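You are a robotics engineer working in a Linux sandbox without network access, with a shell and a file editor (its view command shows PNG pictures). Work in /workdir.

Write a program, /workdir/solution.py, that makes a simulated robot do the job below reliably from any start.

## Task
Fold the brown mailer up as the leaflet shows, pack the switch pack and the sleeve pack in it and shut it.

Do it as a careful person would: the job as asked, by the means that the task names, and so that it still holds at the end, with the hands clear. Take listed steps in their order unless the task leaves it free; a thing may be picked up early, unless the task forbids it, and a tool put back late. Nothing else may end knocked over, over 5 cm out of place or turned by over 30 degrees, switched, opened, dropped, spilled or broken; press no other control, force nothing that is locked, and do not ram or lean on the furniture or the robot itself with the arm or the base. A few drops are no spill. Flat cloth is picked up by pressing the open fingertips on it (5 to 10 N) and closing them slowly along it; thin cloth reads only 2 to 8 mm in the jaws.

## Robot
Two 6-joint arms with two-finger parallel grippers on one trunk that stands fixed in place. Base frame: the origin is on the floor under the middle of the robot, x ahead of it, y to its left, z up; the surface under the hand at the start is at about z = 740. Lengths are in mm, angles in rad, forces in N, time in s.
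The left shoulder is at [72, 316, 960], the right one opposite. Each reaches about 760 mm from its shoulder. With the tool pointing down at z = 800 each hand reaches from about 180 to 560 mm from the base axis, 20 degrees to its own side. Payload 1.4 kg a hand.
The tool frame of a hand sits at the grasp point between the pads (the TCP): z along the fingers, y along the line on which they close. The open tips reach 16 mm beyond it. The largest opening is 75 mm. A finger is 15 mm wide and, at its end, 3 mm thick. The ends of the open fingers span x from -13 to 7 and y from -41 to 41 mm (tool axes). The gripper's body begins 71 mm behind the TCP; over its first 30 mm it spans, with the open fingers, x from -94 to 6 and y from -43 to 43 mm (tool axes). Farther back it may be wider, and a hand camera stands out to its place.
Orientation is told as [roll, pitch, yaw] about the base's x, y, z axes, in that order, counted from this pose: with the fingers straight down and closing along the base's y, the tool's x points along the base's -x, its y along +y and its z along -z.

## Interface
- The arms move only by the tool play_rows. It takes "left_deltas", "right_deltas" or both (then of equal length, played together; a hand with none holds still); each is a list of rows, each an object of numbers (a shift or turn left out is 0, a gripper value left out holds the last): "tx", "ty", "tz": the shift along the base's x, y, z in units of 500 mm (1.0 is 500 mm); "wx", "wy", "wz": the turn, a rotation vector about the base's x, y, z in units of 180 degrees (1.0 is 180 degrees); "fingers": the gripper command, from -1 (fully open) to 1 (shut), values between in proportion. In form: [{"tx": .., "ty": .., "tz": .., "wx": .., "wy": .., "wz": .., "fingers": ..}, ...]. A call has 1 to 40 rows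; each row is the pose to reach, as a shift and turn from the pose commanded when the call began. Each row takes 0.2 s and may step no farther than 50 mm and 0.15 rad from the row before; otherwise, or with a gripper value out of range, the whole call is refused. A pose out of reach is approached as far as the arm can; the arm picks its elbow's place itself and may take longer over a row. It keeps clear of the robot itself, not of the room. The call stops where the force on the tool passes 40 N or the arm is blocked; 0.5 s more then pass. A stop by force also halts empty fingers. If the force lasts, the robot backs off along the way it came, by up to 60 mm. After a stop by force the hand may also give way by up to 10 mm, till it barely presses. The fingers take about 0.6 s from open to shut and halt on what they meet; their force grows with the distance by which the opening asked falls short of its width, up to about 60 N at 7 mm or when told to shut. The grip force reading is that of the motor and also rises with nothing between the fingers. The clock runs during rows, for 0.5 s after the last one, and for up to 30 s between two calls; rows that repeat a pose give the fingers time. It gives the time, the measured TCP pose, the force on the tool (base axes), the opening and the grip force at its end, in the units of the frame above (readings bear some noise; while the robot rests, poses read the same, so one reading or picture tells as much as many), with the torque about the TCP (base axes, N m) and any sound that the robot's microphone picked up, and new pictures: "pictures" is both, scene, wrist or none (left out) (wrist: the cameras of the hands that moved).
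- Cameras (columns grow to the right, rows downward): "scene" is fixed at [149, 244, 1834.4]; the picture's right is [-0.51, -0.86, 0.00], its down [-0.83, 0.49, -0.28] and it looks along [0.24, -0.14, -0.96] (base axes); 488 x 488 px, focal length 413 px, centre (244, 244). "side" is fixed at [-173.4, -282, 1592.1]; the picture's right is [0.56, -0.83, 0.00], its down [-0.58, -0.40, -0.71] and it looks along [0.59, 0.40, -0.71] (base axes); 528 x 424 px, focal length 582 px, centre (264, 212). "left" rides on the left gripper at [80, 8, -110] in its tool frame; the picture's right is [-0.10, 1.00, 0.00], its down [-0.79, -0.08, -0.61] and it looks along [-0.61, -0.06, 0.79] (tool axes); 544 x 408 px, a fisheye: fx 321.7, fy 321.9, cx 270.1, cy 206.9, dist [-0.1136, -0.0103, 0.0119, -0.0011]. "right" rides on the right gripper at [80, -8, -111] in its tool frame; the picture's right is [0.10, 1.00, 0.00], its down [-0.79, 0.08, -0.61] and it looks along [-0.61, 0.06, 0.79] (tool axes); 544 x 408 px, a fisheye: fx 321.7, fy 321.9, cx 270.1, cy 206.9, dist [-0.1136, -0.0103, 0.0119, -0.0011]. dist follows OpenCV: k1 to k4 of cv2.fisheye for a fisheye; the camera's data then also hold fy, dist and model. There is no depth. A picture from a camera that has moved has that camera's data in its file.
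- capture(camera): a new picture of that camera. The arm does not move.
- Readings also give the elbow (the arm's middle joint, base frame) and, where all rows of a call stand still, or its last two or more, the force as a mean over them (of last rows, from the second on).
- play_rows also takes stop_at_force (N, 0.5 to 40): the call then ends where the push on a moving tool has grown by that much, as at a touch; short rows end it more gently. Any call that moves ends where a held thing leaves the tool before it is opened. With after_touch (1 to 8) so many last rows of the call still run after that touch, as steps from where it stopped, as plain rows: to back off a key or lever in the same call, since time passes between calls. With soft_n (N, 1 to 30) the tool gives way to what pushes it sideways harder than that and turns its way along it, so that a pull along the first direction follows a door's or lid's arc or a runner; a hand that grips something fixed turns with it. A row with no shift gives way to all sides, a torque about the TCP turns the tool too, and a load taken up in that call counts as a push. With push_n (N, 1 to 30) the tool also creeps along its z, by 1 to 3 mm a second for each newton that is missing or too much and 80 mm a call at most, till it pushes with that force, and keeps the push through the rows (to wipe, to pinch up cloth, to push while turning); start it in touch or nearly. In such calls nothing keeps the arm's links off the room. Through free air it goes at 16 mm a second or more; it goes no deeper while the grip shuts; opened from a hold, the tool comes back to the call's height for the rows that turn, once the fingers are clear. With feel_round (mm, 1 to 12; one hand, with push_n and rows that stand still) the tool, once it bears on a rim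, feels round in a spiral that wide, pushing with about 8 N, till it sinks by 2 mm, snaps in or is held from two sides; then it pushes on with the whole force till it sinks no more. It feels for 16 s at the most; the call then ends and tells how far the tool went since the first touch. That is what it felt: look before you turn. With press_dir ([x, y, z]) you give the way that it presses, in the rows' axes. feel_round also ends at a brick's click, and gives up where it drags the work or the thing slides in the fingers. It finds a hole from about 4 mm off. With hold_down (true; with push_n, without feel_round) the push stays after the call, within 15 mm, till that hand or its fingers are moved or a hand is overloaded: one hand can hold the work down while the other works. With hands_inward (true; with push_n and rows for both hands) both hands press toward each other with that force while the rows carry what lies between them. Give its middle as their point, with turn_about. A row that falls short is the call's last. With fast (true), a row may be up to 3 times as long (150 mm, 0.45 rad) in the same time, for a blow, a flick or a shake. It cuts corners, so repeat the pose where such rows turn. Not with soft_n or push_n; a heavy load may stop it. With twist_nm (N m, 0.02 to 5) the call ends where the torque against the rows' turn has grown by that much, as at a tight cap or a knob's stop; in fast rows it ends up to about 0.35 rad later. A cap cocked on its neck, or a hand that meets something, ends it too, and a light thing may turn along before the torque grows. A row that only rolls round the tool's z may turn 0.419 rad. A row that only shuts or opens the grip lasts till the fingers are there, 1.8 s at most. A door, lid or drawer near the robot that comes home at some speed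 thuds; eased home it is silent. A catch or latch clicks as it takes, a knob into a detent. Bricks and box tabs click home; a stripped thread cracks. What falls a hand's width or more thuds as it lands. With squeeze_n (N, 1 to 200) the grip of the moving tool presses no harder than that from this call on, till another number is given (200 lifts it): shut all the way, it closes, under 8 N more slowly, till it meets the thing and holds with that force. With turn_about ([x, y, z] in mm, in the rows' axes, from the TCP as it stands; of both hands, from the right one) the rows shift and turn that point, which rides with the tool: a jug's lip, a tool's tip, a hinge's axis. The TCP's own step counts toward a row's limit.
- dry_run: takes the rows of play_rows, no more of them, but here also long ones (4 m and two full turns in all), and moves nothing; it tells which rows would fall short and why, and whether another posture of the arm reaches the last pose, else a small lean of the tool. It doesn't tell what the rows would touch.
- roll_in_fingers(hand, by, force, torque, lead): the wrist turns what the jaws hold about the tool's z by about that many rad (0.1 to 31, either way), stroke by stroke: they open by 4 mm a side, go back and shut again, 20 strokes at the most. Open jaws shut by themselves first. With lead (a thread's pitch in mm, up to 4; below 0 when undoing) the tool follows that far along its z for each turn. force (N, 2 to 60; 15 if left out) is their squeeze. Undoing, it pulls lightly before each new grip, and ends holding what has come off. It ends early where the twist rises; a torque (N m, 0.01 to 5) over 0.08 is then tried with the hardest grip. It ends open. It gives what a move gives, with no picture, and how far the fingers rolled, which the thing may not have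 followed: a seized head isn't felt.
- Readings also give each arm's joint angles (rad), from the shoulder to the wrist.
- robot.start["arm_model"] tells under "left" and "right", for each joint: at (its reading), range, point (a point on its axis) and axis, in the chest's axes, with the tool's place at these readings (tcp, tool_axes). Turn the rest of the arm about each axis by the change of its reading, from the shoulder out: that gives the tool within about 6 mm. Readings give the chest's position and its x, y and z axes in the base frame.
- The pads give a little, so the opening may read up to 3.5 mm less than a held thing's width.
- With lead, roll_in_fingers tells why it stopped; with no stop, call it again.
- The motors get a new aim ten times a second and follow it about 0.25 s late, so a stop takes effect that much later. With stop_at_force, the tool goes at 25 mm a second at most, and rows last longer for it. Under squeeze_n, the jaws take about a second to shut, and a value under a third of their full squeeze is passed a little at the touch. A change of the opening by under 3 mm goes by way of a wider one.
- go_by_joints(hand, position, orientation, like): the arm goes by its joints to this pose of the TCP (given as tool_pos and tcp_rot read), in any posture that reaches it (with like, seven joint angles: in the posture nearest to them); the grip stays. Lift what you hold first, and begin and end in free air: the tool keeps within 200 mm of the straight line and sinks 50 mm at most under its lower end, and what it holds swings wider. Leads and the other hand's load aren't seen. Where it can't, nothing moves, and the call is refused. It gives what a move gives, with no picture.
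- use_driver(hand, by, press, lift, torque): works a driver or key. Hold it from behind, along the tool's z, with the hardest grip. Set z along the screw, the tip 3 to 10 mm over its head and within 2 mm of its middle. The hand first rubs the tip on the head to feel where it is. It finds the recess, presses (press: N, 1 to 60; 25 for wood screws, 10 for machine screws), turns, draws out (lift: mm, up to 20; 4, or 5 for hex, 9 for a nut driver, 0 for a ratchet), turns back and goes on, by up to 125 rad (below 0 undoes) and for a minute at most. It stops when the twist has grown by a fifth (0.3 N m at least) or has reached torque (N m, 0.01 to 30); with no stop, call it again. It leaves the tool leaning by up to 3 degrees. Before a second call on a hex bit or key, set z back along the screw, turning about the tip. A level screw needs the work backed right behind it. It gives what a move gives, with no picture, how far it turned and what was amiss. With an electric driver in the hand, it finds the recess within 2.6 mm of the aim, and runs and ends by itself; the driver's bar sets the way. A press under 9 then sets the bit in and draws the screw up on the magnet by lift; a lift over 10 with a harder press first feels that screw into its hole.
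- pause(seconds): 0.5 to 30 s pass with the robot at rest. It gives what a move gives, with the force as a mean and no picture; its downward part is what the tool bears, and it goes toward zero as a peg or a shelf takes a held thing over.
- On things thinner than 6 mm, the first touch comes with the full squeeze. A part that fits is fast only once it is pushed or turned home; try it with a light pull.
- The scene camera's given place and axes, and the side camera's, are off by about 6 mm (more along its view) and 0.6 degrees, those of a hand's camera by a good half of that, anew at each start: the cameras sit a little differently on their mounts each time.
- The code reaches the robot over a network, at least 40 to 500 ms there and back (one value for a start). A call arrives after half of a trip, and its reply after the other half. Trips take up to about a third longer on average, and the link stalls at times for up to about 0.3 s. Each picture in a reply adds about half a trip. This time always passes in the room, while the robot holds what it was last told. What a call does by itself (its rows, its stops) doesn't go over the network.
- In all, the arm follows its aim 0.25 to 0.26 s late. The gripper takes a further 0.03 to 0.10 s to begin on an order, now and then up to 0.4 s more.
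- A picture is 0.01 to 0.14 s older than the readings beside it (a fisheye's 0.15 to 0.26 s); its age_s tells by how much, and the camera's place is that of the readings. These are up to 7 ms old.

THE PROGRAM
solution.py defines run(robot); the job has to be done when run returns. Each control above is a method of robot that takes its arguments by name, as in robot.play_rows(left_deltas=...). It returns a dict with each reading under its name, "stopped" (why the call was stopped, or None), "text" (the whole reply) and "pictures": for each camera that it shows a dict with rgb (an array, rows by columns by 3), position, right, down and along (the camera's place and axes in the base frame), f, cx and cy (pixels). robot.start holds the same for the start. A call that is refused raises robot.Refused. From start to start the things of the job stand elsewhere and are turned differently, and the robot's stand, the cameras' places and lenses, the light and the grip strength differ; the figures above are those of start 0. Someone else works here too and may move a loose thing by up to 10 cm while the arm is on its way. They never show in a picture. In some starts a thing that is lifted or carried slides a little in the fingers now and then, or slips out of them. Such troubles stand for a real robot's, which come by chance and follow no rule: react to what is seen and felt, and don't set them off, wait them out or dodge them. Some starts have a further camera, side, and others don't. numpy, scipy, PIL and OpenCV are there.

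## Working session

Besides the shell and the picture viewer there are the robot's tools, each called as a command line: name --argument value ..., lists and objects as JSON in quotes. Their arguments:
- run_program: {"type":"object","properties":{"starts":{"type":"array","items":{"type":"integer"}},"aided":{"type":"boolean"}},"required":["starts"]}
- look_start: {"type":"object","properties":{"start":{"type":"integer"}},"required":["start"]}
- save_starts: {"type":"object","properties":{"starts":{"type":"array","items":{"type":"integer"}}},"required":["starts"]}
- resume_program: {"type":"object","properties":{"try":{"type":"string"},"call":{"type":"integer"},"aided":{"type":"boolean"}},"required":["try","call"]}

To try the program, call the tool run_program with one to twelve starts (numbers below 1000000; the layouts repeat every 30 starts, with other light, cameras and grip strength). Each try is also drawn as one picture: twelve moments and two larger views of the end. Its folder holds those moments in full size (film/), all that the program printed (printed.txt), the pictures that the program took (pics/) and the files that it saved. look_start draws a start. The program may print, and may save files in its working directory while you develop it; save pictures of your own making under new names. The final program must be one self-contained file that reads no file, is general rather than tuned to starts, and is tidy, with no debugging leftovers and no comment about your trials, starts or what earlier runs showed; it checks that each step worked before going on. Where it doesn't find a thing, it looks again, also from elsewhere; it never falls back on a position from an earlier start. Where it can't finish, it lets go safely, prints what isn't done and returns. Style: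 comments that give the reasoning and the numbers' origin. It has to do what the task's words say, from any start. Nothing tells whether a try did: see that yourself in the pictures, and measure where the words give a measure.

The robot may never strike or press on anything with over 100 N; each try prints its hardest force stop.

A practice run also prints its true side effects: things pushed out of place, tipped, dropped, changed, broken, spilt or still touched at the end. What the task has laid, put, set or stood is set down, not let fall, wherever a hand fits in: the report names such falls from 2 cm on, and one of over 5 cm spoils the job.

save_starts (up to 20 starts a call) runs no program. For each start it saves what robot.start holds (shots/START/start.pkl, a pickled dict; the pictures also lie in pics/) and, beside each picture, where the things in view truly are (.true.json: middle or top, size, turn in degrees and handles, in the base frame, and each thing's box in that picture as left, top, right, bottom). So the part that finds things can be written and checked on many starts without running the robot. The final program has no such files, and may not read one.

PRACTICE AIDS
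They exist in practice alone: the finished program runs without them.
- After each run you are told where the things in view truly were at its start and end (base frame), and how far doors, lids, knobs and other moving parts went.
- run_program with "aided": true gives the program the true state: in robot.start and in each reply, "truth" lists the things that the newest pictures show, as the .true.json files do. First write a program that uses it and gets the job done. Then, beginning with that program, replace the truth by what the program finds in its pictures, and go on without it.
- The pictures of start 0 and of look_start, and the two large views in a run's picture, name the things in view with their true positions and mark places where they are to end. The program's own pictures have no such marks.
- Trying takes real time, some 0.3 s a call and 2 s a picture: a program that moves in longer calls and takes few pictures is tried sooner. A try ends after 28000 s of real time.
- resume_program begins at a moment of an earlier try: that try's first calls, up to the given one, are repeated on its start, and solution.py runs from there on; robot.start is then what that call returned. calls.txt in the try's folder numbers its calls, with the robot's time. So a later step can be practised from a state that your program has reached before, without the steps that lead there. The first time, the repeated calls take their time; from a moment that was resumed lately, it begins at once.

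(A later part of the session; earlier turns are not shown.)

```bash
cd /workdir; wc -l src/*; cat src/h_fold.py
```

```text
   171 src/a_kin.py
   111 src/b_model.py
   325 src/c_world.py
   134 src/c_x_things.py
   397 src/d_rig.py
   296 src/e_bench.py
    96 src/f_setup.py
   217 src/g_packs.py
   506 src/h_fold.py
  2253 total


class Folder(Packer):
    """The folds. A crease springs back to 0.6 of the most that it was bent, and gets that far only if it is held
    for some 15 s. So every right angle is made by bending to about 150 degrees and waiting."""
    CREEP = 20
    tries = 0       # how often the step under way has failed

    # Lifting flat card off the table

    def pry_way(self, arm, x, y, radius, duck=0, press=4.4):
        """No finger gets under flat card. So the inner face of one open finger presses on the flap's edge, towards
        its crease at (x, y), and lifts it by friction: under 4 N the edge slips off, at 6 N it snaps away.
        It starts slowly, for the crease to yield. As it rises, the hand leans back by `duck` degrees, away from
        the lid's wing."""
        g = arm.sign
        inward, R = -g * Y, turn(g * X, -5) @ aim(-g * 90, 0, g * 90)

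        def at(angle, more=0, push=press, lift=0.3):
            c, s, steep = np.cos(rad(angle)), np.sin(rad(angle)), rad(max(angle - 22, 0))
            force = push * (inward * np.cos(steep) - Z * np.sin(steep)) + lift * (s * inward + c * Z)
            point = (x, g * y, 0) + (radius + more) * (s * Z - c * inward) - HALF * inward
            leaning = turn(Y, -np.interp(angle, (28, 56), (0, duck))) @ R
            return dict(to=self.put(point, leaning, low_corner(R, 50)), force=self.along(*force))
        return [at(20, 14, 0, 0), at(0, 5, 0, 0), at(0, 5, 0, -2.5), at(0, 0, 4, -2.5), dict(at(0, lift=-1.5), rows=3),
                *[dict(at(a), rows=3 if a < 44 else 1) for a in range(4, 77, 4)], at(68, 14, 0, 0), at(68, 26, 0, 0)]

    def pry(self, arm, name, crease, least):
        """Pry till the flap stays up by at least this angle; each partial lift makes the next one easier.
        The joints' friction may eat a newton of the push, so that is raised if the edge keeps slipping off."""
        w = self.world
        for press in (4.4, 4.6, 5.0, 5.4):
            if w[name] >= least:
                return
            self.approach(arm, name, lambda: self.pry_way(arm, *crease)[0]["to"], 50, (0, 0, -12))
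            self.see(2, cameras=(arm.hand,))
            self.unsure = (name,)
            self.move(arm, *self.pry_way(arm, *crease, press=press))
            arm.task = None
            self.see(2, cameras=(arm.hand,), **{name: (least - 2, 15)})
        if w[name] < least:
            raise Trouble("the flap does not come up")

    # Front and back wall

    def edge_grip(self, arm, F, u, v, slant, flip):
        """The jaws on the panel with the frame F at (u, v), coming in from the arm's side, `slant` degrees askew."""
        z = np.array([arm.sign * np.cos(rad(slant)), -np.sign(v) * np.sin(rad(slant)), 0])
        R = np.c_[np.cross(Z, z), Z, z]
        return F @ hand_at((-arm.sign * u, v, 0), R * [-1, -1, 1] if R[1, 0] * v * flip > 0 else R)

    def wall_way(self, arm, name):
        """A wall is stiffer than the blank is heavy, so it is twisted up by its ear while the hand presses down
        through it. To keep the wrist in its range the ear is bent along, and over the first 45 degrees the blank
        slides round. Gives the panels and the tool pose, each as a function of the wall's angle."""
        slant, flip, u, ear_angles, slide = {("back", "L"): (36, 1, 120, (56, 25, 0, -23), (5, 5, -20)),
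                                             ("front", "R"): (40, -1, 112, (42, 35, 0, -22), (5, -15, -12)),
                                             ("front", "L"): (36, 1, 120, (10, 8, 0, -22), (0, 0, 0))}[name, arm.tag]
        w, ear, start, first = self.world, name[0] + "ear" + arm.tag, self.place(), self.world[name]
        folds, v = {n: w[n] for n in NAMES[1:]}, 94.5 if name == "back" else -94.5

        def panels(angle):
            x, y, heading = start + np.multiply(slide, max(0, min(angle, 45) - first) / 45)
            return frames(pose(turn(Z, heading - 90), (x, y, TABLE + HALF)),
                          {**folds, name: angle, ear: np.interp(angle, (0, 45, 90, 147), ear_angles)})
        return panels, lambda angle: self.edge_grip(arm, panels(angle)[ear], u, v, slant, flip)

    def fold_wall(self, arm, name, wish, top):
        """Twist a wall to `top`. Bent to its limit and held there, it then stays anywhere from 72 to 88 degrees."""
        w, other, ear = self.world, self.other(arm), name[0] + "ear" + arm.tag
        crease, lying, full = (82 if name == "back" else -82, 90, 52.3), w[name] < 35, top > 140
        if not lying and not full:
            return
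        panels, tool = self.wall_way(arm, name)
        angles = [a for a in (20, 45, 70, 100, 125) if w[name] < a < top] + [w[name], top]
        self.bring(np.add(wish, (0, 0, -20 * min(w[name] / 45, 1) * (name == "back"))),
                   poses_of(arm, [tool(w[name]) @ pose(None, -50 * Z), *map(tool, angles),
                                  *(self.pry_way(arm, *crease)[::11] if lying else ())])
                   + poses_of(other, [self.flap_pose(other)]),
                   [apply(F, OUTLINES[n]) for a in angles for n, F in panels(a).items()])
        self.hold_flap(other)
        if w[name] < 15:
            self.pry(arm, ear, crease, 30)
        else:
            self.see(2)
        first, (panels, tool) = w[name], self.wall_way(arm, name)
        # The jaws open no wider than keeps the lower finger off the table.
        self.approach(arm, "ear", lambda: tool(first), {"back": 44, "front": 24}[name] if lying else 31)
        self.move(arm, tool(first), speed=50)
        self.pinch(arm)
        arm.way_out, self.unsure = (30, (0, 0, -45)), (name, ear)
        if lying:
            self.watch(other)
        last = 73 if full else 60
        try:
            self.move(arm, *[dict(to=tool(a), force=-min(9, 2 + a / 12) * Z) for a in np.linspace(first, top, 14)])
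            if arm.opening < 0.6:
                raise Trouble("the ear slipped out of the jaws")
            if full:
                # The crease takes 0.8 N m, under which the wrist gives way by 5 degrees: ask for that much more.
                arm.trim[3:] = np.clip(arm.shortfall()[3:], -0.11, 0.11)
                self.move(arm, dict(force=-10 * Z, rows=2))
                self.wait(1.5 * self.CREEP)
                arm.trim[3:] = 0
            self.move(arm, *[dict(to=tool(a), force=-(a - last + 10) / 9 * Z) for a in np.linspace(top, last, 10)])
        finally:
            M = panels(last)["floor"]
            w.expect(x=(M[0, 3], 10), y=(M[1, 3], 10), yaw=(deg(np.arctan2(M[1, 0], M[0, 0])), 6),
                     **{name: (75 if full else 54, 5), ear: (0 if full else 15, 10)})
        self.watch(arm)
        # The gripper's body bends the wing back a little on its way.
        self.see(**{"wingL": (-12, 8)} if name == "back" else {})
        if w[name] < (66 if full else 38):
            raise Trouble(f"the {name} wall stays at {w[name]:.0f} degrees")

    # Ears and wings

    def sweep_way(self, arm, name):
        """A shut fingertip pushes an ear or a wing round its crease. Gives the ways there and back."""
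        g, w = arm.sign, self.world
        # Where it pushes, how far round, and the hand's yaw, lean and spin at first and at last.
        u, v, top, early, late = {"bear": (126, 82, 150, (-85, 50, 90), (-20, 48, 35)),
                                  "fear": (126, -82, 150, (-55, 32, 60), (-75, 30, 60)),
                                  "wing": (118, 162, 158, (-75, 65, 90), (-20, 65, 50))}[name[:4]]

        def at(angle, beyond=0, off=5, push=False):
            F, turned = w.panels(**{name: angle})[name], np.clip((angle - 20) / 80, 0, 1)
            R = self.bench()[:3, :3] @ aim(*(early + turned * np.subtract(late, early)) * (g, 1, g))
            force = 0.8 + (name[:4] == "wing") * max(angle - 110, 0) / 25
            return dict(to=hand_at(apply(F, (-g * (u + beyond), v, -off)), R), force=push * force * F[:3, 2])
        first = w[name]
        pushing = [at(a, push=True) for a in np.linspace(first, top, 12)]
        return ([at(first, 46 * (first < 40), 26), at(first, 1, 26), *pushing, dict(pushing[-1], rows=2)],
                [at(120), at(95), at(70), at(60, 8, 20)])

    def sweep(self, arm, name, wait):
        there, back = self.sweep_way(arm, name)
        self.approach(arm, name, lambda: there[0]["to"], 0, (0, 0, 0))
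        arm.way_out, self.unsure = (0, (0, 0, -50)), (name,)
        self.move(arm, *there, speed=70)
        self.wait(wait)
        self.move(arm, *back, speed=100)
        arm.task = None
        self.world.expect(**{name: (86, 6)})

    def fold_ears(self, arm):
        """An ear's lower edge would dig into the side flap if its wall stood upright, so the other hand holds
        the front wall at 75 degrees; the lid's weight does that for the back wall."""
        w, other, ears = self.world, self.other(arm), ("bear" + arm.tag, "fear" + arm.tag)
        self.bring((412, 3, 0), [p for ear in ears for p in poses_of(arm, self.sweep_way(arm, ear)[0][::3])]
                   + poses_of(other, [self.front_pose(other)]))
        self.watch(arm)
        self.hold_front(other, 75)
        self.see(3, cameras=(arm.hand,))
        for ear in ears:
            if w[ear] < 60:
                self.sweep(arm, ear, 0.6 * self.CREEP)
        self.watch(arm)
        w.loosen(back=4)
        self.see(2, ears, (arm.hand,))
        if min(w[ear] for ear in ears) < 60:
            raise Trouble("an ear still stands out")

    # Side walls

    def ear_pose(self, arm, angle):
        w, ear = self.world, "bear" + arm.tag
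        fold = w.panels(back=angle)[ear] @ inv(w.panels(back=90, **{ear: 90})[ear])
        return fold @ self.put((25, arm.sign * 90, 36), aim(0, 44))

    def right_back(self, arm):
        """Pull the back wall upright by its ear: the ear's corner would jam the side wall's fold below 85 degrees."""
        w = self.world
        self.approach(arm, "back ear", lambda: self.ear_pose(arm, w["back"]), 30, (0, 0, -45))
        self.move(arm, self.ear_pose(arm, w["back"]), speed=50)
        self.pinch(arm)
        self.move(arm, *[self.ear_pose(arm, a) for a in np.linspace(w["back"], 91, 4)],
                  dict(force=self.along(-1.5, 0, -4), rows=3))
        self.watch(arm)
        self.see(2, cameras=(arm.hand,), back=(88, 4))

    def roll_stop(self, arm, y, height, opening, tilt=0, force=(0, 0)):
        """The inner finger's tip at this place across the box; the outer finger is `opening` farther out."""
        g = arm.sign
        return dict(to=self.put((-7, g * y, height), turn(X, -g * tilt) @ aim(0, 31), TIP - g * opening / 2 * Y),
                    open=opening, force=self.along(0, g * force[0], force[1]))

    def roll_way(self, arm):
        """The shut fingers slip under the pried flap and raise it. They open as they go, so that the outer finger
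        keeps the outer wall upright while the inner one curls the inner wall over the ears and down."""
        at = functools.partial(self.roll_stop, arm)

        def raised(angle, tilt, opening=0, radius=100):
            c, s = np.cos(rad(angle)), np.sin(rad(angle))
            return at(93.2 + radius * c + 4 * s, HALF + radius * s, opening, tilt)

        def astride(angle):
            a, tilt = rad(angle - 3), min(104 - angle, 50)
            across, up = np.cos(a) - np.cos(rad(tilt)), np.sin(a) + np.sin(rad(tilt))
            return at(93.2 + 53 * across, HALF + 53 * up, 53, tilt)
        outer = self.world["outer" + arm.tag]
        if outer > 30:      # it has sprung open again and hovers over the ears: take it between the open fingers
            way = [astride(a) for a in np.linspace(max(outer - 12, 36), 90, 7)]
            return [dict(way[0], to=way[0]["to"] @ pose(None, -60 * Z)), *way, at(48, 55, 56), at(51, 45, 56),
                    at(56, 35, 54), at(62, 30, 48)]
        return [at(240, 22, 0, 50), at(228, 8, 0, 50), at(202, 8, 0, 50), raised(15, 50, 0, 105), raised(30, 45),
                *[raised(45 + 50 * s, 38 * (1 - s), 75 * s) for s in np.linspace(0, 1, 11)],
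                at(66, 96, 75), at(52, 80, 75), at(49, 64, 75), at(51, 45, 69), at(56, 35, 58), at(62, 30, 48)]

    def latch(self, arm):
        """The tabs meet the floor 17 degrees short of upright and would wedge there, so the walls are pinched
        together low down. A light grip then lets the inner wall be stroked down into the slots."""
        at = functools.partial(self.roll_stop, arm)
        if arm.miss()[2] > 14:
            raise Trouble("the inner wall does not go down")
        lowest = at(65, 13, 36, force=(1, -2))
        self.move(arm, at(64, 20, 40, force=(1, -2)), lowest, dict(lowest, rows=4),
                  at(74, 13, 22), at(80, 13, 15), at(89, 13, 0), dict(rows=4), speed=40)
        if not 6 < arm.opening < 12:
            raise Trouble(f"the side wall is {arm.opening} mm thick")
        self.move(arm, dict(open=0, rows=5), dict(force=-12 * Z, rows=4), squeeze_n=4)
        self.move(arm, dict(open=0, force=-8 * Z, rows=4), squeeze_n=200)
        # Stiff jaws don't ease off by themselves. Set a little apart and canted, they press as lightly, with the
        # inner finger's tip alone.
        for tilt in (-8.5, -10.5):
            if "click" not in self.heard:
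                self.move(arm, dict(at(85, 13, 12, -2), rows=4), at(85, 20, 12, -2), dict(at(85, 20, 12, tilt), rows=4),
                          at(85, 20, 12, tilt, (0, -8)), dict(at(85, 9, 12, tilt, (0, -8)), speed=20),
                          dict(force=-12 * Z, rows=3), at(85, 10, 12, -2))

    def seat(self, arm):
        """Press on the side wall's top till its tabs have clicked and are right home."""
        for x, force in ((-15, 21), (-25, 24), (-5, 27)):
            top = self.press_pose((x, arm.sign * 89.5, 63), aim(0, 31), 0)
            self.approach(arm, "top", lambda: top, 0, top[2, :3] * 18)
            self.move(arm, shifted(top, 7 * Z))
            self.settle(arm)
            self.move(arm, top, dict(force=-force * Z, rows=8), dict(force=-force * Z, rows=3), speed=30)
            self.release(arm)
            if "click" in self.heard:
                return
        raise Trouble("the tabs do not click home")

    def fold_side(self, arm):
        w, other, t = self.world, self.other(arm), arm.tag
        crease = -7, 157.6, 63, 22
        home = {part + t: (angle, 0.3) for part, angle in dict(fear=90, bear=90, outer=90, top=86, inner=94).items()}
        walled = other.tag in self.latched
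        self.bring((405, 0, 0), poses_of(arm, self.pry_way(arm, *crease)[::11] + self.roll_way(arm)[1::3])
                   + (self.side_hold(other) if walled else poses_of(other, [self.front_pose(other)])),
                   by=other if walled else None)
        self.watch(arm)
        if 30 < w["outer" + t] < 80 and not walled:
            self.right_back(other)
        self.hold_side(other, 12) if walled else self.hold_front(other, 89)
        self.see(3, cameras=(arm.hand,))
        if w["outer" + t] <= 30:
            self.pry(arm, "top" + t, crease, 11 - max(w["outer" + t], 0))
            if w["back"] < (84 if walled else 89):
                self.right_back(arm)
        if w["outer" + t] < 80:
            self.approach(arm, "side flap's edge", lambda: self.roll_way(arm)[0]["to"],
                          self.roll_way(arm)[0]["open"], (0, 0, 0))
            self.heard, self.unsure, arm.way_out = "", ("side" + t,), (30, (-18, 0, -72))
            self.move(arm, *self.roll_way(arm), speed=60)
            w.expect(**home)
            self.latch(arm)
            self.watch(arm)
            self.see(3, () if "click" in self.heard else self.unsure, ("scene", arm.hand))
        if w["outer" + t] < 80:
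            raise Trouble("the side wall springs open")
        self.unsure = ("side" + t,)
        self.seat(arm)
        w.expect(**home)
        self.latched += t

    # The lid's flaps

    def tuck_pose(self, arm, angle, lid):
        return self.edge_grip(arm, self.world.panels(tuck=angle, lid=lid)["tuck"], 56, 252, 40, -1)

    def fold_tuck(self, arm):
        """Twist the tuck flap over. The lid is bent back meanwhile, which spares the wrist a quarter of the turn."""
        w, other = self.world, self.other(arm)

        def way():
            return [dict(to=self.tuck_pose(arm, a, -a / 4.4), force=self.along(min(a / 15, 4), 0, -2))
                    for a in np.linspace(w["tuck"], 115, 12)]

        def grip():
            return self.tuck_pose(arm, w["tuck"], w["lid"])
        if w["tuck"] > 45:
            return
        self.bring((395, 0, -12), poses_of(arm, [grip() @ pose(None, -45 * Z), *way()[::-2]]) + self.side_hold(other),
                   [self.card(lid=-15)], by=other)
        self.watch(arm)
        self.hold_side(other, 12)
        self.see(3)
        self.approach(arm, "tuck flap", grip, 34, (0, 0, -48))
        self.move(arm, grip(), speed=50)
        self.pinch(arm)
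        self.unsure = ("tuck",)
        self.move(arm, *way())
        self.wait(self.CREEP)
        self.move(arm, *[self.tuck_pose(arm, *angles) for angles in ((95, -15), (80, -8), (62, -3))], speed=60)
        w.expect(tuck=(60, 7), lid=(-3, 4))
        self.watch(arm)
        self.see(2, ("tuck",))
        if w["tuck"] <= 45:
            raise Trouble(f"the tuck flap stays at {w['tuck']:.0f} degrees")

    def fold_wing(self, arm):
        """A wing has to stay at 87 degrees or so, else it lands on the side wall."""
        w, other, name = self.world, self.other(arm), "wing" + arm.tag
        self.bring((408, 0, 0), poses_of(arm, self.sweep_way(arm, name)[0][::3]) + self.side_hold(other), by=other)
        self.watch(arm)
        self.hold_side(other)
        self.see(3)
        for _ in range(2):
            self.sweep(arm, name, self.CREEP)
            self.watch(arm)
            self.see(2, (name,))
            if w[name] > 84:
                return
        if w[name] < 78:
            raise Trouble(f"the wing stays at {w[name]:.0f} degrees")

    # The lid

    def ridge_stop(self, arm, angle, force=0.0):
        """A shut finger laid across the ridge between the lid and the tuck flap, its tip 22 mm beyond it."""
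        g, tilt = arm.sign, np.interp(angle, (0, 22), (38, 58))
        ridge = apply(inv(self.bench()) @ self.world.panels(lid=angle, back=91)["lid"], (-g * 4, 227, -2))
        point = ridge + turn(Y, -max(tilt, angle)) @ (-22 * Z) + turn(Y, -tilt) @ (4 * X)
        R = turn(Y, -tilt) @ aim(-g * 90, 18)
        return dict(to=self.put(point, R, TIP + 4 * X), force=self.along(-force / 5 * (angle < 40), 0, -force))

    def crease_lid(self, arm):
        """Bend the lid over from its ridge; the push is straight down, so the box needs no holding.
        It goes as far as the tuck flap lets it before that lands on the front wall."""
        w = self.world

        def way():
            first = w["lid"] + w["back"] - 91
            return [self.ridge_stop(arm, first)] + [self.ridge_stop(arm, a, min(5, 1 + a / 5))
                                                    for a in (5, 15, 25, 35, 45, 55, 65, 73, 80) if a > first]
        if w["lid"] > 40:
            return
        self.bring((408, 0, 0), poses_of(arm, way()) + self.closing_poses(arm), by=self.other(arm))
        self.watch(self.other(arm), arm)
        self.see(3)
        self.approach(arm, "lid", lambda: way()[0]["to"], 0, way()[0]["to"][:3, :3].T @ self.along(12, 0, 14))
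        self.unsure = ("lid",)
        self.move(arm, *way(), speed=40)
        self.wait(self.CREEP)
        self.move(arm, *[self.ridge_stop(arm, *stop) for stop in ((72, 3), (62, 1), (50, 0), (40, 0))], speed=60)
        w.expect(lid=(49, 8), back=(91, 1))
        w.loosen(tuck=6)
        self.watch(arm)
        self.see(6, ("lid",))
        if w["lid"] <= 40:
            raise Trouble(f"the lid stays at {w['lid']:.0f} degrees")

    def wedge_stop(self, arm, lid, tuck, on, opening=None, tilt=None, force=(0, 0)):
        """The open hand astride the ridge, one finger at the lid and one at the tuck flap. The finger `on` that
        panel touches it; with no opening and tilt given, both touch."""
        g, F = arm.sign, self.world.panels(lid=lid, tuck=tuck)
        points = {name: apply(inv(self.bench()) @ F[name], (-g * 8, v, -2))
                  for name, v in (("lid", 189), ("tuck", 263.5))}
        span = points["lid"] - points["tuck"]
        opening = min(np.linalg.norm(span), 75) if opening is None else opening
        R = turn(Y, -(deg(np.arctan2(span[2], span[0])) if tilt is None else tilt)) @ aim(-g * 90, 36)
        side = np.sign(R[0, 1]) * (1 if on == "lid" else -1)
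        return dict(to=self.put(points[on], R, TIP + (4, side * opening / 2, 0)), open=opening,
                    force=self.along(force[0], 0, force[1]))

    def closing_way(self, arm):
        """One finger bends the tuck flap under till it lies on the wings. The jaws then keep it there and take the
        lid down till the flap's edge is behind the front wall. Last, the other finger presses the lid home."""
        lid, tuck, at = self.world["lid"], self.world["tuck"], functools.partial(self.wedge_stop, arm)
        lid = max(lid, 45)
        return ([at(lid, tuck - 25, "tuck", 60, 45)]
                + [at(lid - a / 15, tuck + a, "tuck", 60, 45, (a / 26, 0)) for a in np.linspace(0, 118 - tuck, 7)],
                [at(lid - 2, 116, "tuck", 52, force=(2.1, 0)), dict(at(lid - 1, 114, "tuck", force=(1.9, 0)), rows=4),
                 at(60, 114, "tuck", force=(1.7, -1)), at(69, 114, "tuck", force=(1.2, -2))],
                [at(70, 100, "lid", 52, 18, (0, -2)), at(76, 100, "lid", 56, 8, (0, -3))],
                [at(84, 100, "lid", 56, -6, (0, -7)), at(92, 100, "lid", 56, -10, (0, -12))])

    def backstop_pose(self, arm, gap=0, height=0):
        """An open hand set on the table so that one finger stands just behind the back wall, past its middle.
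        The arms come close there, so with each new try it stays farther to its own side."""
        return self.press_pose((110 + gap, arm.sign * (12 * self.tries - 26), height), aim(-arm.sign * 90, 42), 56)

    def closing_poses(self, arm):
        other = self.other(arm)
        return (poses_of(arm, [part[k] for part in self.closing_way(arm) for k in (0, -1)])
                + poses_of(other, [self.backstop_pose(other, 34, 20)]))

    def tuck_in(self, arm):
        other = self.other(arm)
        self.watch(arm, opening=60)
        self.approach(other, "backstop", lambda: self.backstop_pose(other, 15, 20), 56, (0, 0, 0))
        other.way_out = 56, other.goal[:3, :3].T @ self.along(15, other.sign * 40, 25)
        self.move(other, self.backstop_pose(other, 7, 7), speed=50)
        self.settle(other)
        self.move(other, self.backstop_pose(other, 0, 5), self.backstop_pose(other), dict(force=-7 * Z), speed=30)
        *ways, press = self.closing_way(arm)
        self.approach(arm, "lid", lambda: ways[0][0]["to"], 60, (0, 0, 0))
        arm.way_out = 60, press[-1]["to"][2, :3] * 70
        self.settle(arm, within=2)
        for stops in ways:
            self.move(arm, *stops, speed=40)
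        self.world.expect(lid=(82, 5), tuck=(97, 5))
        self.rest(other)

    def shut_lid(self, arm):
        w, self.unsure = self.world, ("closure",)
        if w["lid"] < 72 or w["tuck"] < 75:
            self.tuck_in(arm)
        else:
            self.approach(arm, "lid", lambda: self.closing_way(arm)[-1][0]["to"], 56, (-24, 0, -32))
        self.move(arm, *self.closing_way(arm)[-1], speed=40)
        self.wait(self.CREEP)
        w.expect(lid=(90, 4), tuck=(89, 3))
        self.watch(arm, self.other(arm))
        self.see(6, self.unsure, ("scene", *HANDS))
        if w["lid"] > 72:       # the last few degrees show only from the side
            self.watch(arm, self.other(arm), level=True)
            self.see(lid=(89, 5), tuck=(91, 2))
        if w["lid"] + w["back"] < 176 or w["tuck"] < 80:
            raise Trouble(f"the lid stays at {w['lid']:.0f} degrees and its flap at {w['tuck']:.0f}")

    # Steps and their failure

    def attempt(self, what, step, *args):
        """Do a step. Each step starts from what is seen and raises Trouble unless it sees or feels that it worked."""
        for tries in range(4):
            self.tries = tries
            try:
                if tries:
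                    self.recover()
                self.unsure = ()
                if self.measured == len(self.arms):
                    self.mind_packs()
                return step(*args)
            except Exception as trouble:    # also a refused call, or a plan that can't be computed from what is seen
                print(f"{what}: {trouble}")
        raise Trouble(what)

    def with_both(self, action):
        """Each arm does this, the one that holds the box down last. If the first is hemmed in, it waits its turn."""
        first, second = sorted(self.arms.values(), key=lambda arm: np.linalg.norm(arm.force))
        try:
            action(first)
        except Trouble:
            action(second)
            action(first)
        else:
            action(second)

    def recover(self):
        """Let go, stand back and look at everything anew."""
        self.with_both(self.release)
        if self.measured < len(self.arms):
            return
        self.with_both(self.watch)
        self.world.loosen(**{name: 5 for name in ("front", "back", "lid") if self.world[name] > 20})
        self.see(8, doubt=self.unsure)

    def steps(self):
        """The job in the leaflet's order. A wall's wished place is where the wrist has most room for its twist.
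        The right wrist can lift the front wall off the table but not bend it fully, so the left one takes over."""
        L, R = self.left, self.right
        return [("find the things", self.survey),
                *[(f"measure the {arm.hand} arm", self.calibrate, arm) for arm in (L, R)],
                *[(f"lay the {name} aside", self.lay_aside, name) for name in PACKS],
                ("fold the back wall", self.fold_wall, L, "back", (400, 30, 35), 152),
                ("lift the front wall", self.fold_wall, R, "front", (430, 15, 18), 105),
                ("fold the front wall", self.fold_wall, L, "front", (428, 4, 7), 151),
                *[(f"fold the {arm.hand} ears", self.fold_ears, arm) for arm in (L, R)],
                *[(f"fold the {arm.hand} side wall", self.fold_side, arm) for arm in (R, L)],
                ("pack the switch pack", self.pack, "switch pack", 3),
                ("pack the sleeve pack", self.pack, "sleeve pack", 21),
                ("fold the tuck flap", self.fold_tuck, L),
                *[(f"fold the {arm.hand} wing", self.fold_wing, arm) for arm in (L, R)],
                ("crease the lid", self.crease_lid, L),
                ("shut the lid", self.shut_lid, L)]

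    def work(self):
        steps = self.steps()
        try:
            while steps:
                self.attempt(*steps[0])
                steps.pop(0)
            print("The mailer is folded, packed and shut.")
        except Trouble:
            print("Not done:", "; ".join(step[0] for step in steps))
        for action in (self.release, self.rest):
            try:
                self.with_both(action)
            except Exception as trouble:
                print(f"clear the hands: {trouble}")


def run(robot):
    Folder(robot).work()
```

View /workdir/runs/092_start119/film.png

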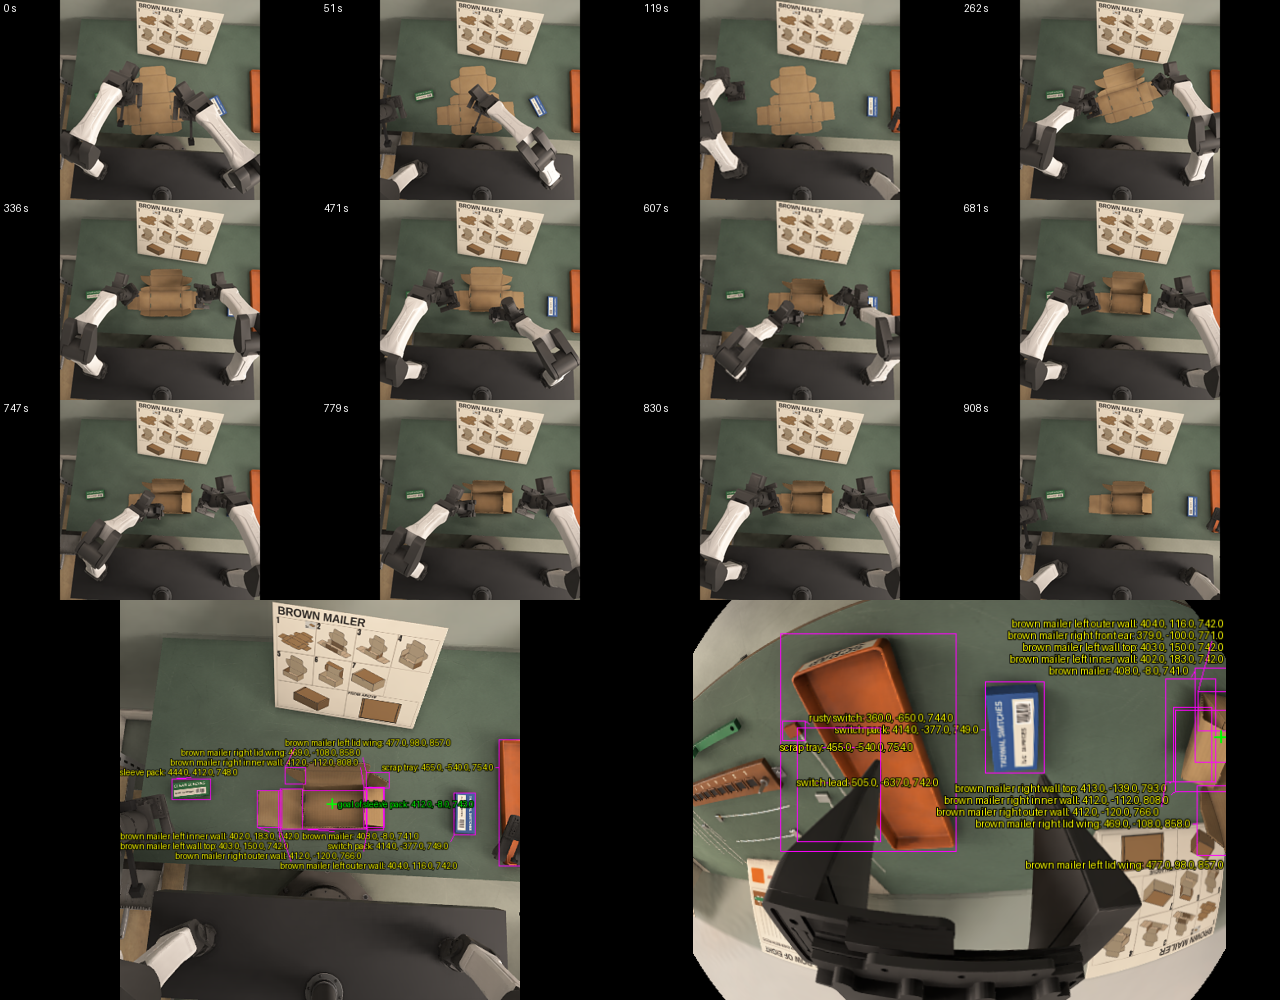

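```bash
cd /workdir; cat dev/dbg.py; cat dev/mk.sh; cat dev/t.sh dev/r.sh; ls runs/092_start119/pics | wc -l; wc -l runs/092_start119/calls.txt; df -h /workdir | tail -1
```

```text
import pickle, os, traceback, glob, copy
np.set_printoptions(precision=1, suppress=True, linewidth=200)
SHORT={"front wall":"front","back wall":"back","lid":"lid","tuck flap":"tuck"}
for _a,_b in (("left","L"),("right","R")):
    for _c,_d in (("front ear","fear"),("back ear","bear"),("lid wing","wing"),("outer wall","outer"),("wall top","top"),("inner wall","inner")): SHORT[_a+" "+_c]=_d+_b
class Logged:
    def __init__(s, robot):
        s._r = robot; s.start = robot.start; s.Refused = robot.Refused; s.n=0; s.truth={}; s.t=0
    def __getattr__(s, n):
        if n.startswith("_"): raise AttributeError(n)
        f = getattr(s._r, n)
        def g(**k):
            r = f(**k); s.n+=1; s.t=r.get("t",s.t)
            for l in r["text"].split("\n"):
                if l and not l.startswith(('t:','left_','right_','chest','truth','taken','stops so')) and 'joints allow' not in l and n!="capture": print("   #",s.n,l[:160])
            if r.get("pictures"):
                for t in r.get("truth",[]):
                    if t["name"][13:] in SHORT: s.truth[SHORT[t["name"][13:]]]=t["now"]
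                    if t["name"]=="brown mailer": s.truth["M"]=(*t["centre"],t["yaw"],t["tilt"])
                    if t["name"].endswith("pack"): s.__dict__.setdefault("packs",{})[t["name"]]=t
            return r
        return g
class Dev:
    shots=0
    def view(s,name):
        v=super().view(name); s.__dict__.setdefault("fresh",[]).append(v); return v
    def _send(s,steps,options):
        q0={a:a.q.copy() for a in steps[0]}
        try: return super()._send(steps,options)
        finally:
            for a in steps[0]:
                g=s.world.true_joints(a.hand,a.goal); n=s.world.true_joints(a.hand,a.now())
                if g is None or n is None: continue
                f=lambda v:" ".join("%6.2f"%x for x in v)
                open("joints.txt","a").write("%3d %s %2d | mv %s | strain %s | lag %s | short %s | F %s | felt %s | miss %s | q %s\n"%(s.robot.n,a.hand[0],len(steps),f(deg(a.q-q0[a])),f(deg(a.strain())),f(a.lag),f(deg(g-n)),f(a.force),f(a.felt),f(a.miss()),f(a.q)))
    def report(s,tag,*a):
        w=s.world; tr=s.robot.truth; last=s.__dict__.setdefault('last',{}); new=[k for k in sorted(tr) if k!="M" and (abs(tr[k]-last.get(k,0))>2.5 or tag.startswith("see") and abs(tr[k]-w[k])>4)]
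        line="%d t%d %s %s | %.0f,%.0f,%.0f"%(s.robot.n,s.robot.t,tag," ".join("%.2f"%x if isinstance(x,float) else str(x) for x in a),*s.place())
        if "M" in tr: M=tr["M"]; line+=" e(%.0f,%.0f,%.0f)%s"%(w["x"]-M[0],w["y"]-M[1],wrap(w["yaw"]-M[3])," tilt%d"%M[4] if M[4]>2 else "")
        line+=" "+" ".join("%s=%.0f%s"%(k,tr[k],"/%.0f"%w[k] if tag.startswith("see") and abs(tr[k]-w[k])>2 else "") for k in new)
        for n,t in s.robot.__dict__.pop("packs",{}).items():
            c=np.array(t["centre"])
            if np.linalg.norm(c-last.get(n,0))>4 and (tag.startswith("see") or "down" in tag) and not (last.get(n+"in") and np.linalg.norm(c[:2]-s.place()[:2])<30):
                line+=" %s%s,%d"%(n[:2],ii(c),t["tilt"]); last[n]=c; last[n+"in"]=np.linalg.norm(c[:2]-s.place()[:2])<30
        open("report.txt","a").write(line+"\n"); last.update({k:tr[k] for k in new})
        vs=[]
        for v in s.__dict__.get("fresh",[]):
            u=copy.copy(v); u.soft=None; u.rgb=cv2.imencode(".jpg",u.rgb,[1,96,7,0x111111])[1]; u.hidden=cv2.imencode(".png",u.hidden)[1]; vs.append(u.__dict__)
        pickle.dump(dict(n=s.robot.n,tag=tag,views=vs,world=dict(w.__dict__),truth=dict(tr),arms={h:(a.now(),a.opening,a.q) for h,a in s.arms.items()},full={h:{k:v for k,v in a.__dict__.items() if k!="world"} for h,a in s.arms.items()},st={k:getattr(s,k,None) for k in ("latched","unsure","packs")}),open("shots.pkl","ab"))
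        s.fresh=[]; s.robot.truth={}
    def see(s,*a,**k):
        sh="FAIL"
        try: sh=super().see(*a,**k); return sh
        finally: s.report("see:"+caller(),sh)
    def track(s):
        r=super().track()
        if r and caller()!="see": s.report("MOVED:"+caller())
        return r
    def note_pack(s,name,T):
        P=s.packs.get(name)
        if P is not None and T is not None and np.linalg.norm(P[:3,3]-T[:3,3])>14: print("PACK SHIFT",caller(),name,ii(P[:2,3]),ii(T[:2,3]),s.robot.n)
        super().note_pack(name,T)
    def locate(s,name):
        print("locate",caller(),name,s.robot.n); super().locate(name)
    def snap(s,tag,arm):
        if "truth" in s.robot.start or PEEK:
            for c in ("side" if "side" in s.fixed else "scene",arm.hand): s.view(c)
        s.report(tag,arm.tag,ii(apply(inv(s.bench()),arm.tip())),"m"+ii(arm.miss()@s.bench()[:3,:3]),"op%.1f"%arm.opening)
    def move(s,arm,*a,**k):
        super().move(arm,*a,**k); s.mover=arm.hand
        if caller() in SNAP: s.snap(caller(),arm)
    def travel(s,arm,T,opening=None):
        d=DROP.get(int(os.getcwd().split("start")[1].split("_")[0]))
        if d and arm.load is not None and caller()=="carry_in" and arm.task.startswith(d[0]) and not s.__dict__.get("dropped"):
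            rows=s.route(arm,T); k=next((i for i,r in enumerate(rows) if np.linalg.norm(r[0][:2,3]-s.place()[:2])<=d[1]),None)
            if k is not None:
                s.dropped=True; s.play({arm:rows[:k+1]+[(rows[k][0],rows[k][1],arm.opening+12)]*3}); s.snap("see:drop",arm); raise Trouble("DROPPED")
        super().travel(arm,T,opening)
    def wait(s,t):
        s.snap("top",s.arms[s.mover]); super().wait(t)
    def attempt(s,what,step,*args):
        done=s.__dict__.setdefault("finished",[])
        if what in done: return
        if len(done)>=UPTO: raise Trouble("upto")
        open("report.txt","a").write("== %d %s\n"%(len(done),what))
        try: super().attempt(what,step,*args)
        finally:
            if s.__dict__.get("fresh"): s.report("see:end")
        done.append(what); s.check("s%d"%len(done))
    def check(s,tag):
        st={k:v for k,v in s.__dict__.items() if k not in("robot","world","arms","left","right","views","overview","fresh","table")}; st["tab"]=s.table.__dict__
        d=dict(st=st,world=s.world.__dict__,arms={h:{k:v for k,v in a.__dict__.items() if k!="world"} for h,a in s.arms.items()},overview=[v.__dict__ for v in s.__dict__.get("overview",[])])
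        r=s.robot.pause(seconds=0.5); d["n"]=s.robot.n; d["tag"]=tag; d["key"]=np.r_[r["t"],r["left_tool_pos"],r["right_tool_pos"]]
        pickle.dump(d,open("ck_%s.pkl"%tag,"wb")); open("report.txt","a").write("ck %d t%d\n"%(s.robot.n,s.robot.t))
        open("/workdir/dev/ck.txt","a").write(" ".join(map(str,d["key"]))+" "+os.path.abspath("ck_%s.pkl"%tag)+"\n")
        if not QUIET: print("CHECKPOINT",tag,"call",s.robot.n)
DROP={75:("sw",15),76:("sl",15),77:("sw",45),78:("sl",40),79:("sw",150),80:("sl",150),81:("sw",210),82:("sl",215),83:("sw",120),84:("sl",120),85:("sw",250),86:("sl",80)}
QUIET=True; SNAP={"tuck_in"}; UPTO=99; PEEK=False
import builtins,sys
def print(*a,**k):
    line=" ".join(map(str,a)); open("report.txt","a").write("!! "+line[:200]+"\n")
    if line.startswith(("Not done","The mailer")): builtins.print(line[:60])
def ii(v): return "("+",".join("%d"%round(x) for x in v)+")"
def caller(): return sys._getframe(2).f_code.co_name
def run(robot):
    s,tag=begin(robot,Folder)
    try: s.work()
    except Exception: print(traceback.format_exc()[-200:]); raise
def restore(robot,run,n):
    """state as reported at call n of that run"""
    d=glob.glob("/workdir/runs/"+run)[0]; k=[int(l.split()[1]) for l in open(d+"/report.txt") if l.startswith("ck ")]
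    s,_=begin(robot,Folder,d+"/ck_s%d.pkl"%(int(open(d+"/report.txt").read().split("== ")[1].split()[0])+sum(c<=n for c in k))); f=open(d+"/shots.pkl","rb")
    while True:
        r=pickle.load(f)
        if r["n"]==n: break
    s.world.__dict__.update(r["world"]); s.robot.n=n; s.__dict__.update(r.get("st",{}))
    for h,a in s.arms.items():
        if "full" in r: a.__dict__.update(r["full"][h])
        else: a.told=read_pose(robot.start,h); a.goal=a.now(); a.task=None
    return s
def tell(s,tag,arm,*names):
    s.view(arm.hand); s.view("side" if "side" in s.fixed else "scene"); tr=dict(s.robot.truth)
    builtins.print(s.robot.n,tag,ii(apply(inv(s.bench()),arm.tip())),"op%.1f"%arm.opening,*["%.1f"%tr.get(k,np.nan) for k in names]); s.report(tag); return tr
def begin(robot,cls,given=None):
    robot=Logged(robot); C=type("D",(Dev,cls),{}); r=robot.start
    if r["t"]==0: return C(robot),None
    key=np.r_[r["t"],r["left_tool_pos"],r["right_tool_pos"]]
    e,_,f=min((np.abs(np.array(l.split()[:7],float)-key).sum(),-i,l.split()[7]) for i,l in enumerate(open("/workdir/dev/ck.txt")))
    f=given or f; d=pickle.load(open(f,"rb")); print("resumed",f,"mismatch %.1f"%e)
    s=C.__new__(C); s.things={}; s.__dict__.update(d["st"]); s.robot=robot; robot.n=d["n"]; s.world=World(); s.world.__dict__.update(d["world"]); s.arms={}
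    for h in HANDS:
        a=Arm.__new__(Arm); a.__dict__.update(d["arms"][h]); a.world=s.world; a.read(r); s.arms[h]=a
    s.table=Table.__new__(Table); s.table.__dict__.update(s.tab); s.left,s.right=s.arms.values(); s.overview=[]
    for v in d["overview"]: u=View.__new__(View); u.__dict__.update(v); s.overview.append(u)
    return s,d["tag"]
#!/bin/bash
cd /workdir; cat src/*.py dev/dbg.py "$@" > solution.py; python3 -m py_compile solution.py
#!/bin/bash
# troubles of a batch
cd /workdir; for d in runs/$1*/; do grep '^!!\|MOVED\|FAIL' $d/report.txt | grep -v 'heard: click\|The mailer is folded' | sed "s|^|${d:9:-1} |; s/(the readings.*//; s/; the commanded.*//" | cut -c1-170; done
#!/bin/bash
# r.sh RUN [first step] [last step]
sed -n "/^== ${2:-0} /,/^== $(( ${3:-98} + 1 )) /p" /workdir/runs/$1*/report.txt | sed -E 's/fear/f/g; s/bear/b/g; s/outer/o/g; s/inner/i/g; s/ top([LR])/ t\1/g; s/wing([LR])/w\1/g; s/see:(fold_)?//; s/ t[0-9]+ / /; s/ +\|//' | cut -c1-200
254
350 runs/092_start119/calls.txt
/dev/vda        252G   13G   69G  16% /
```

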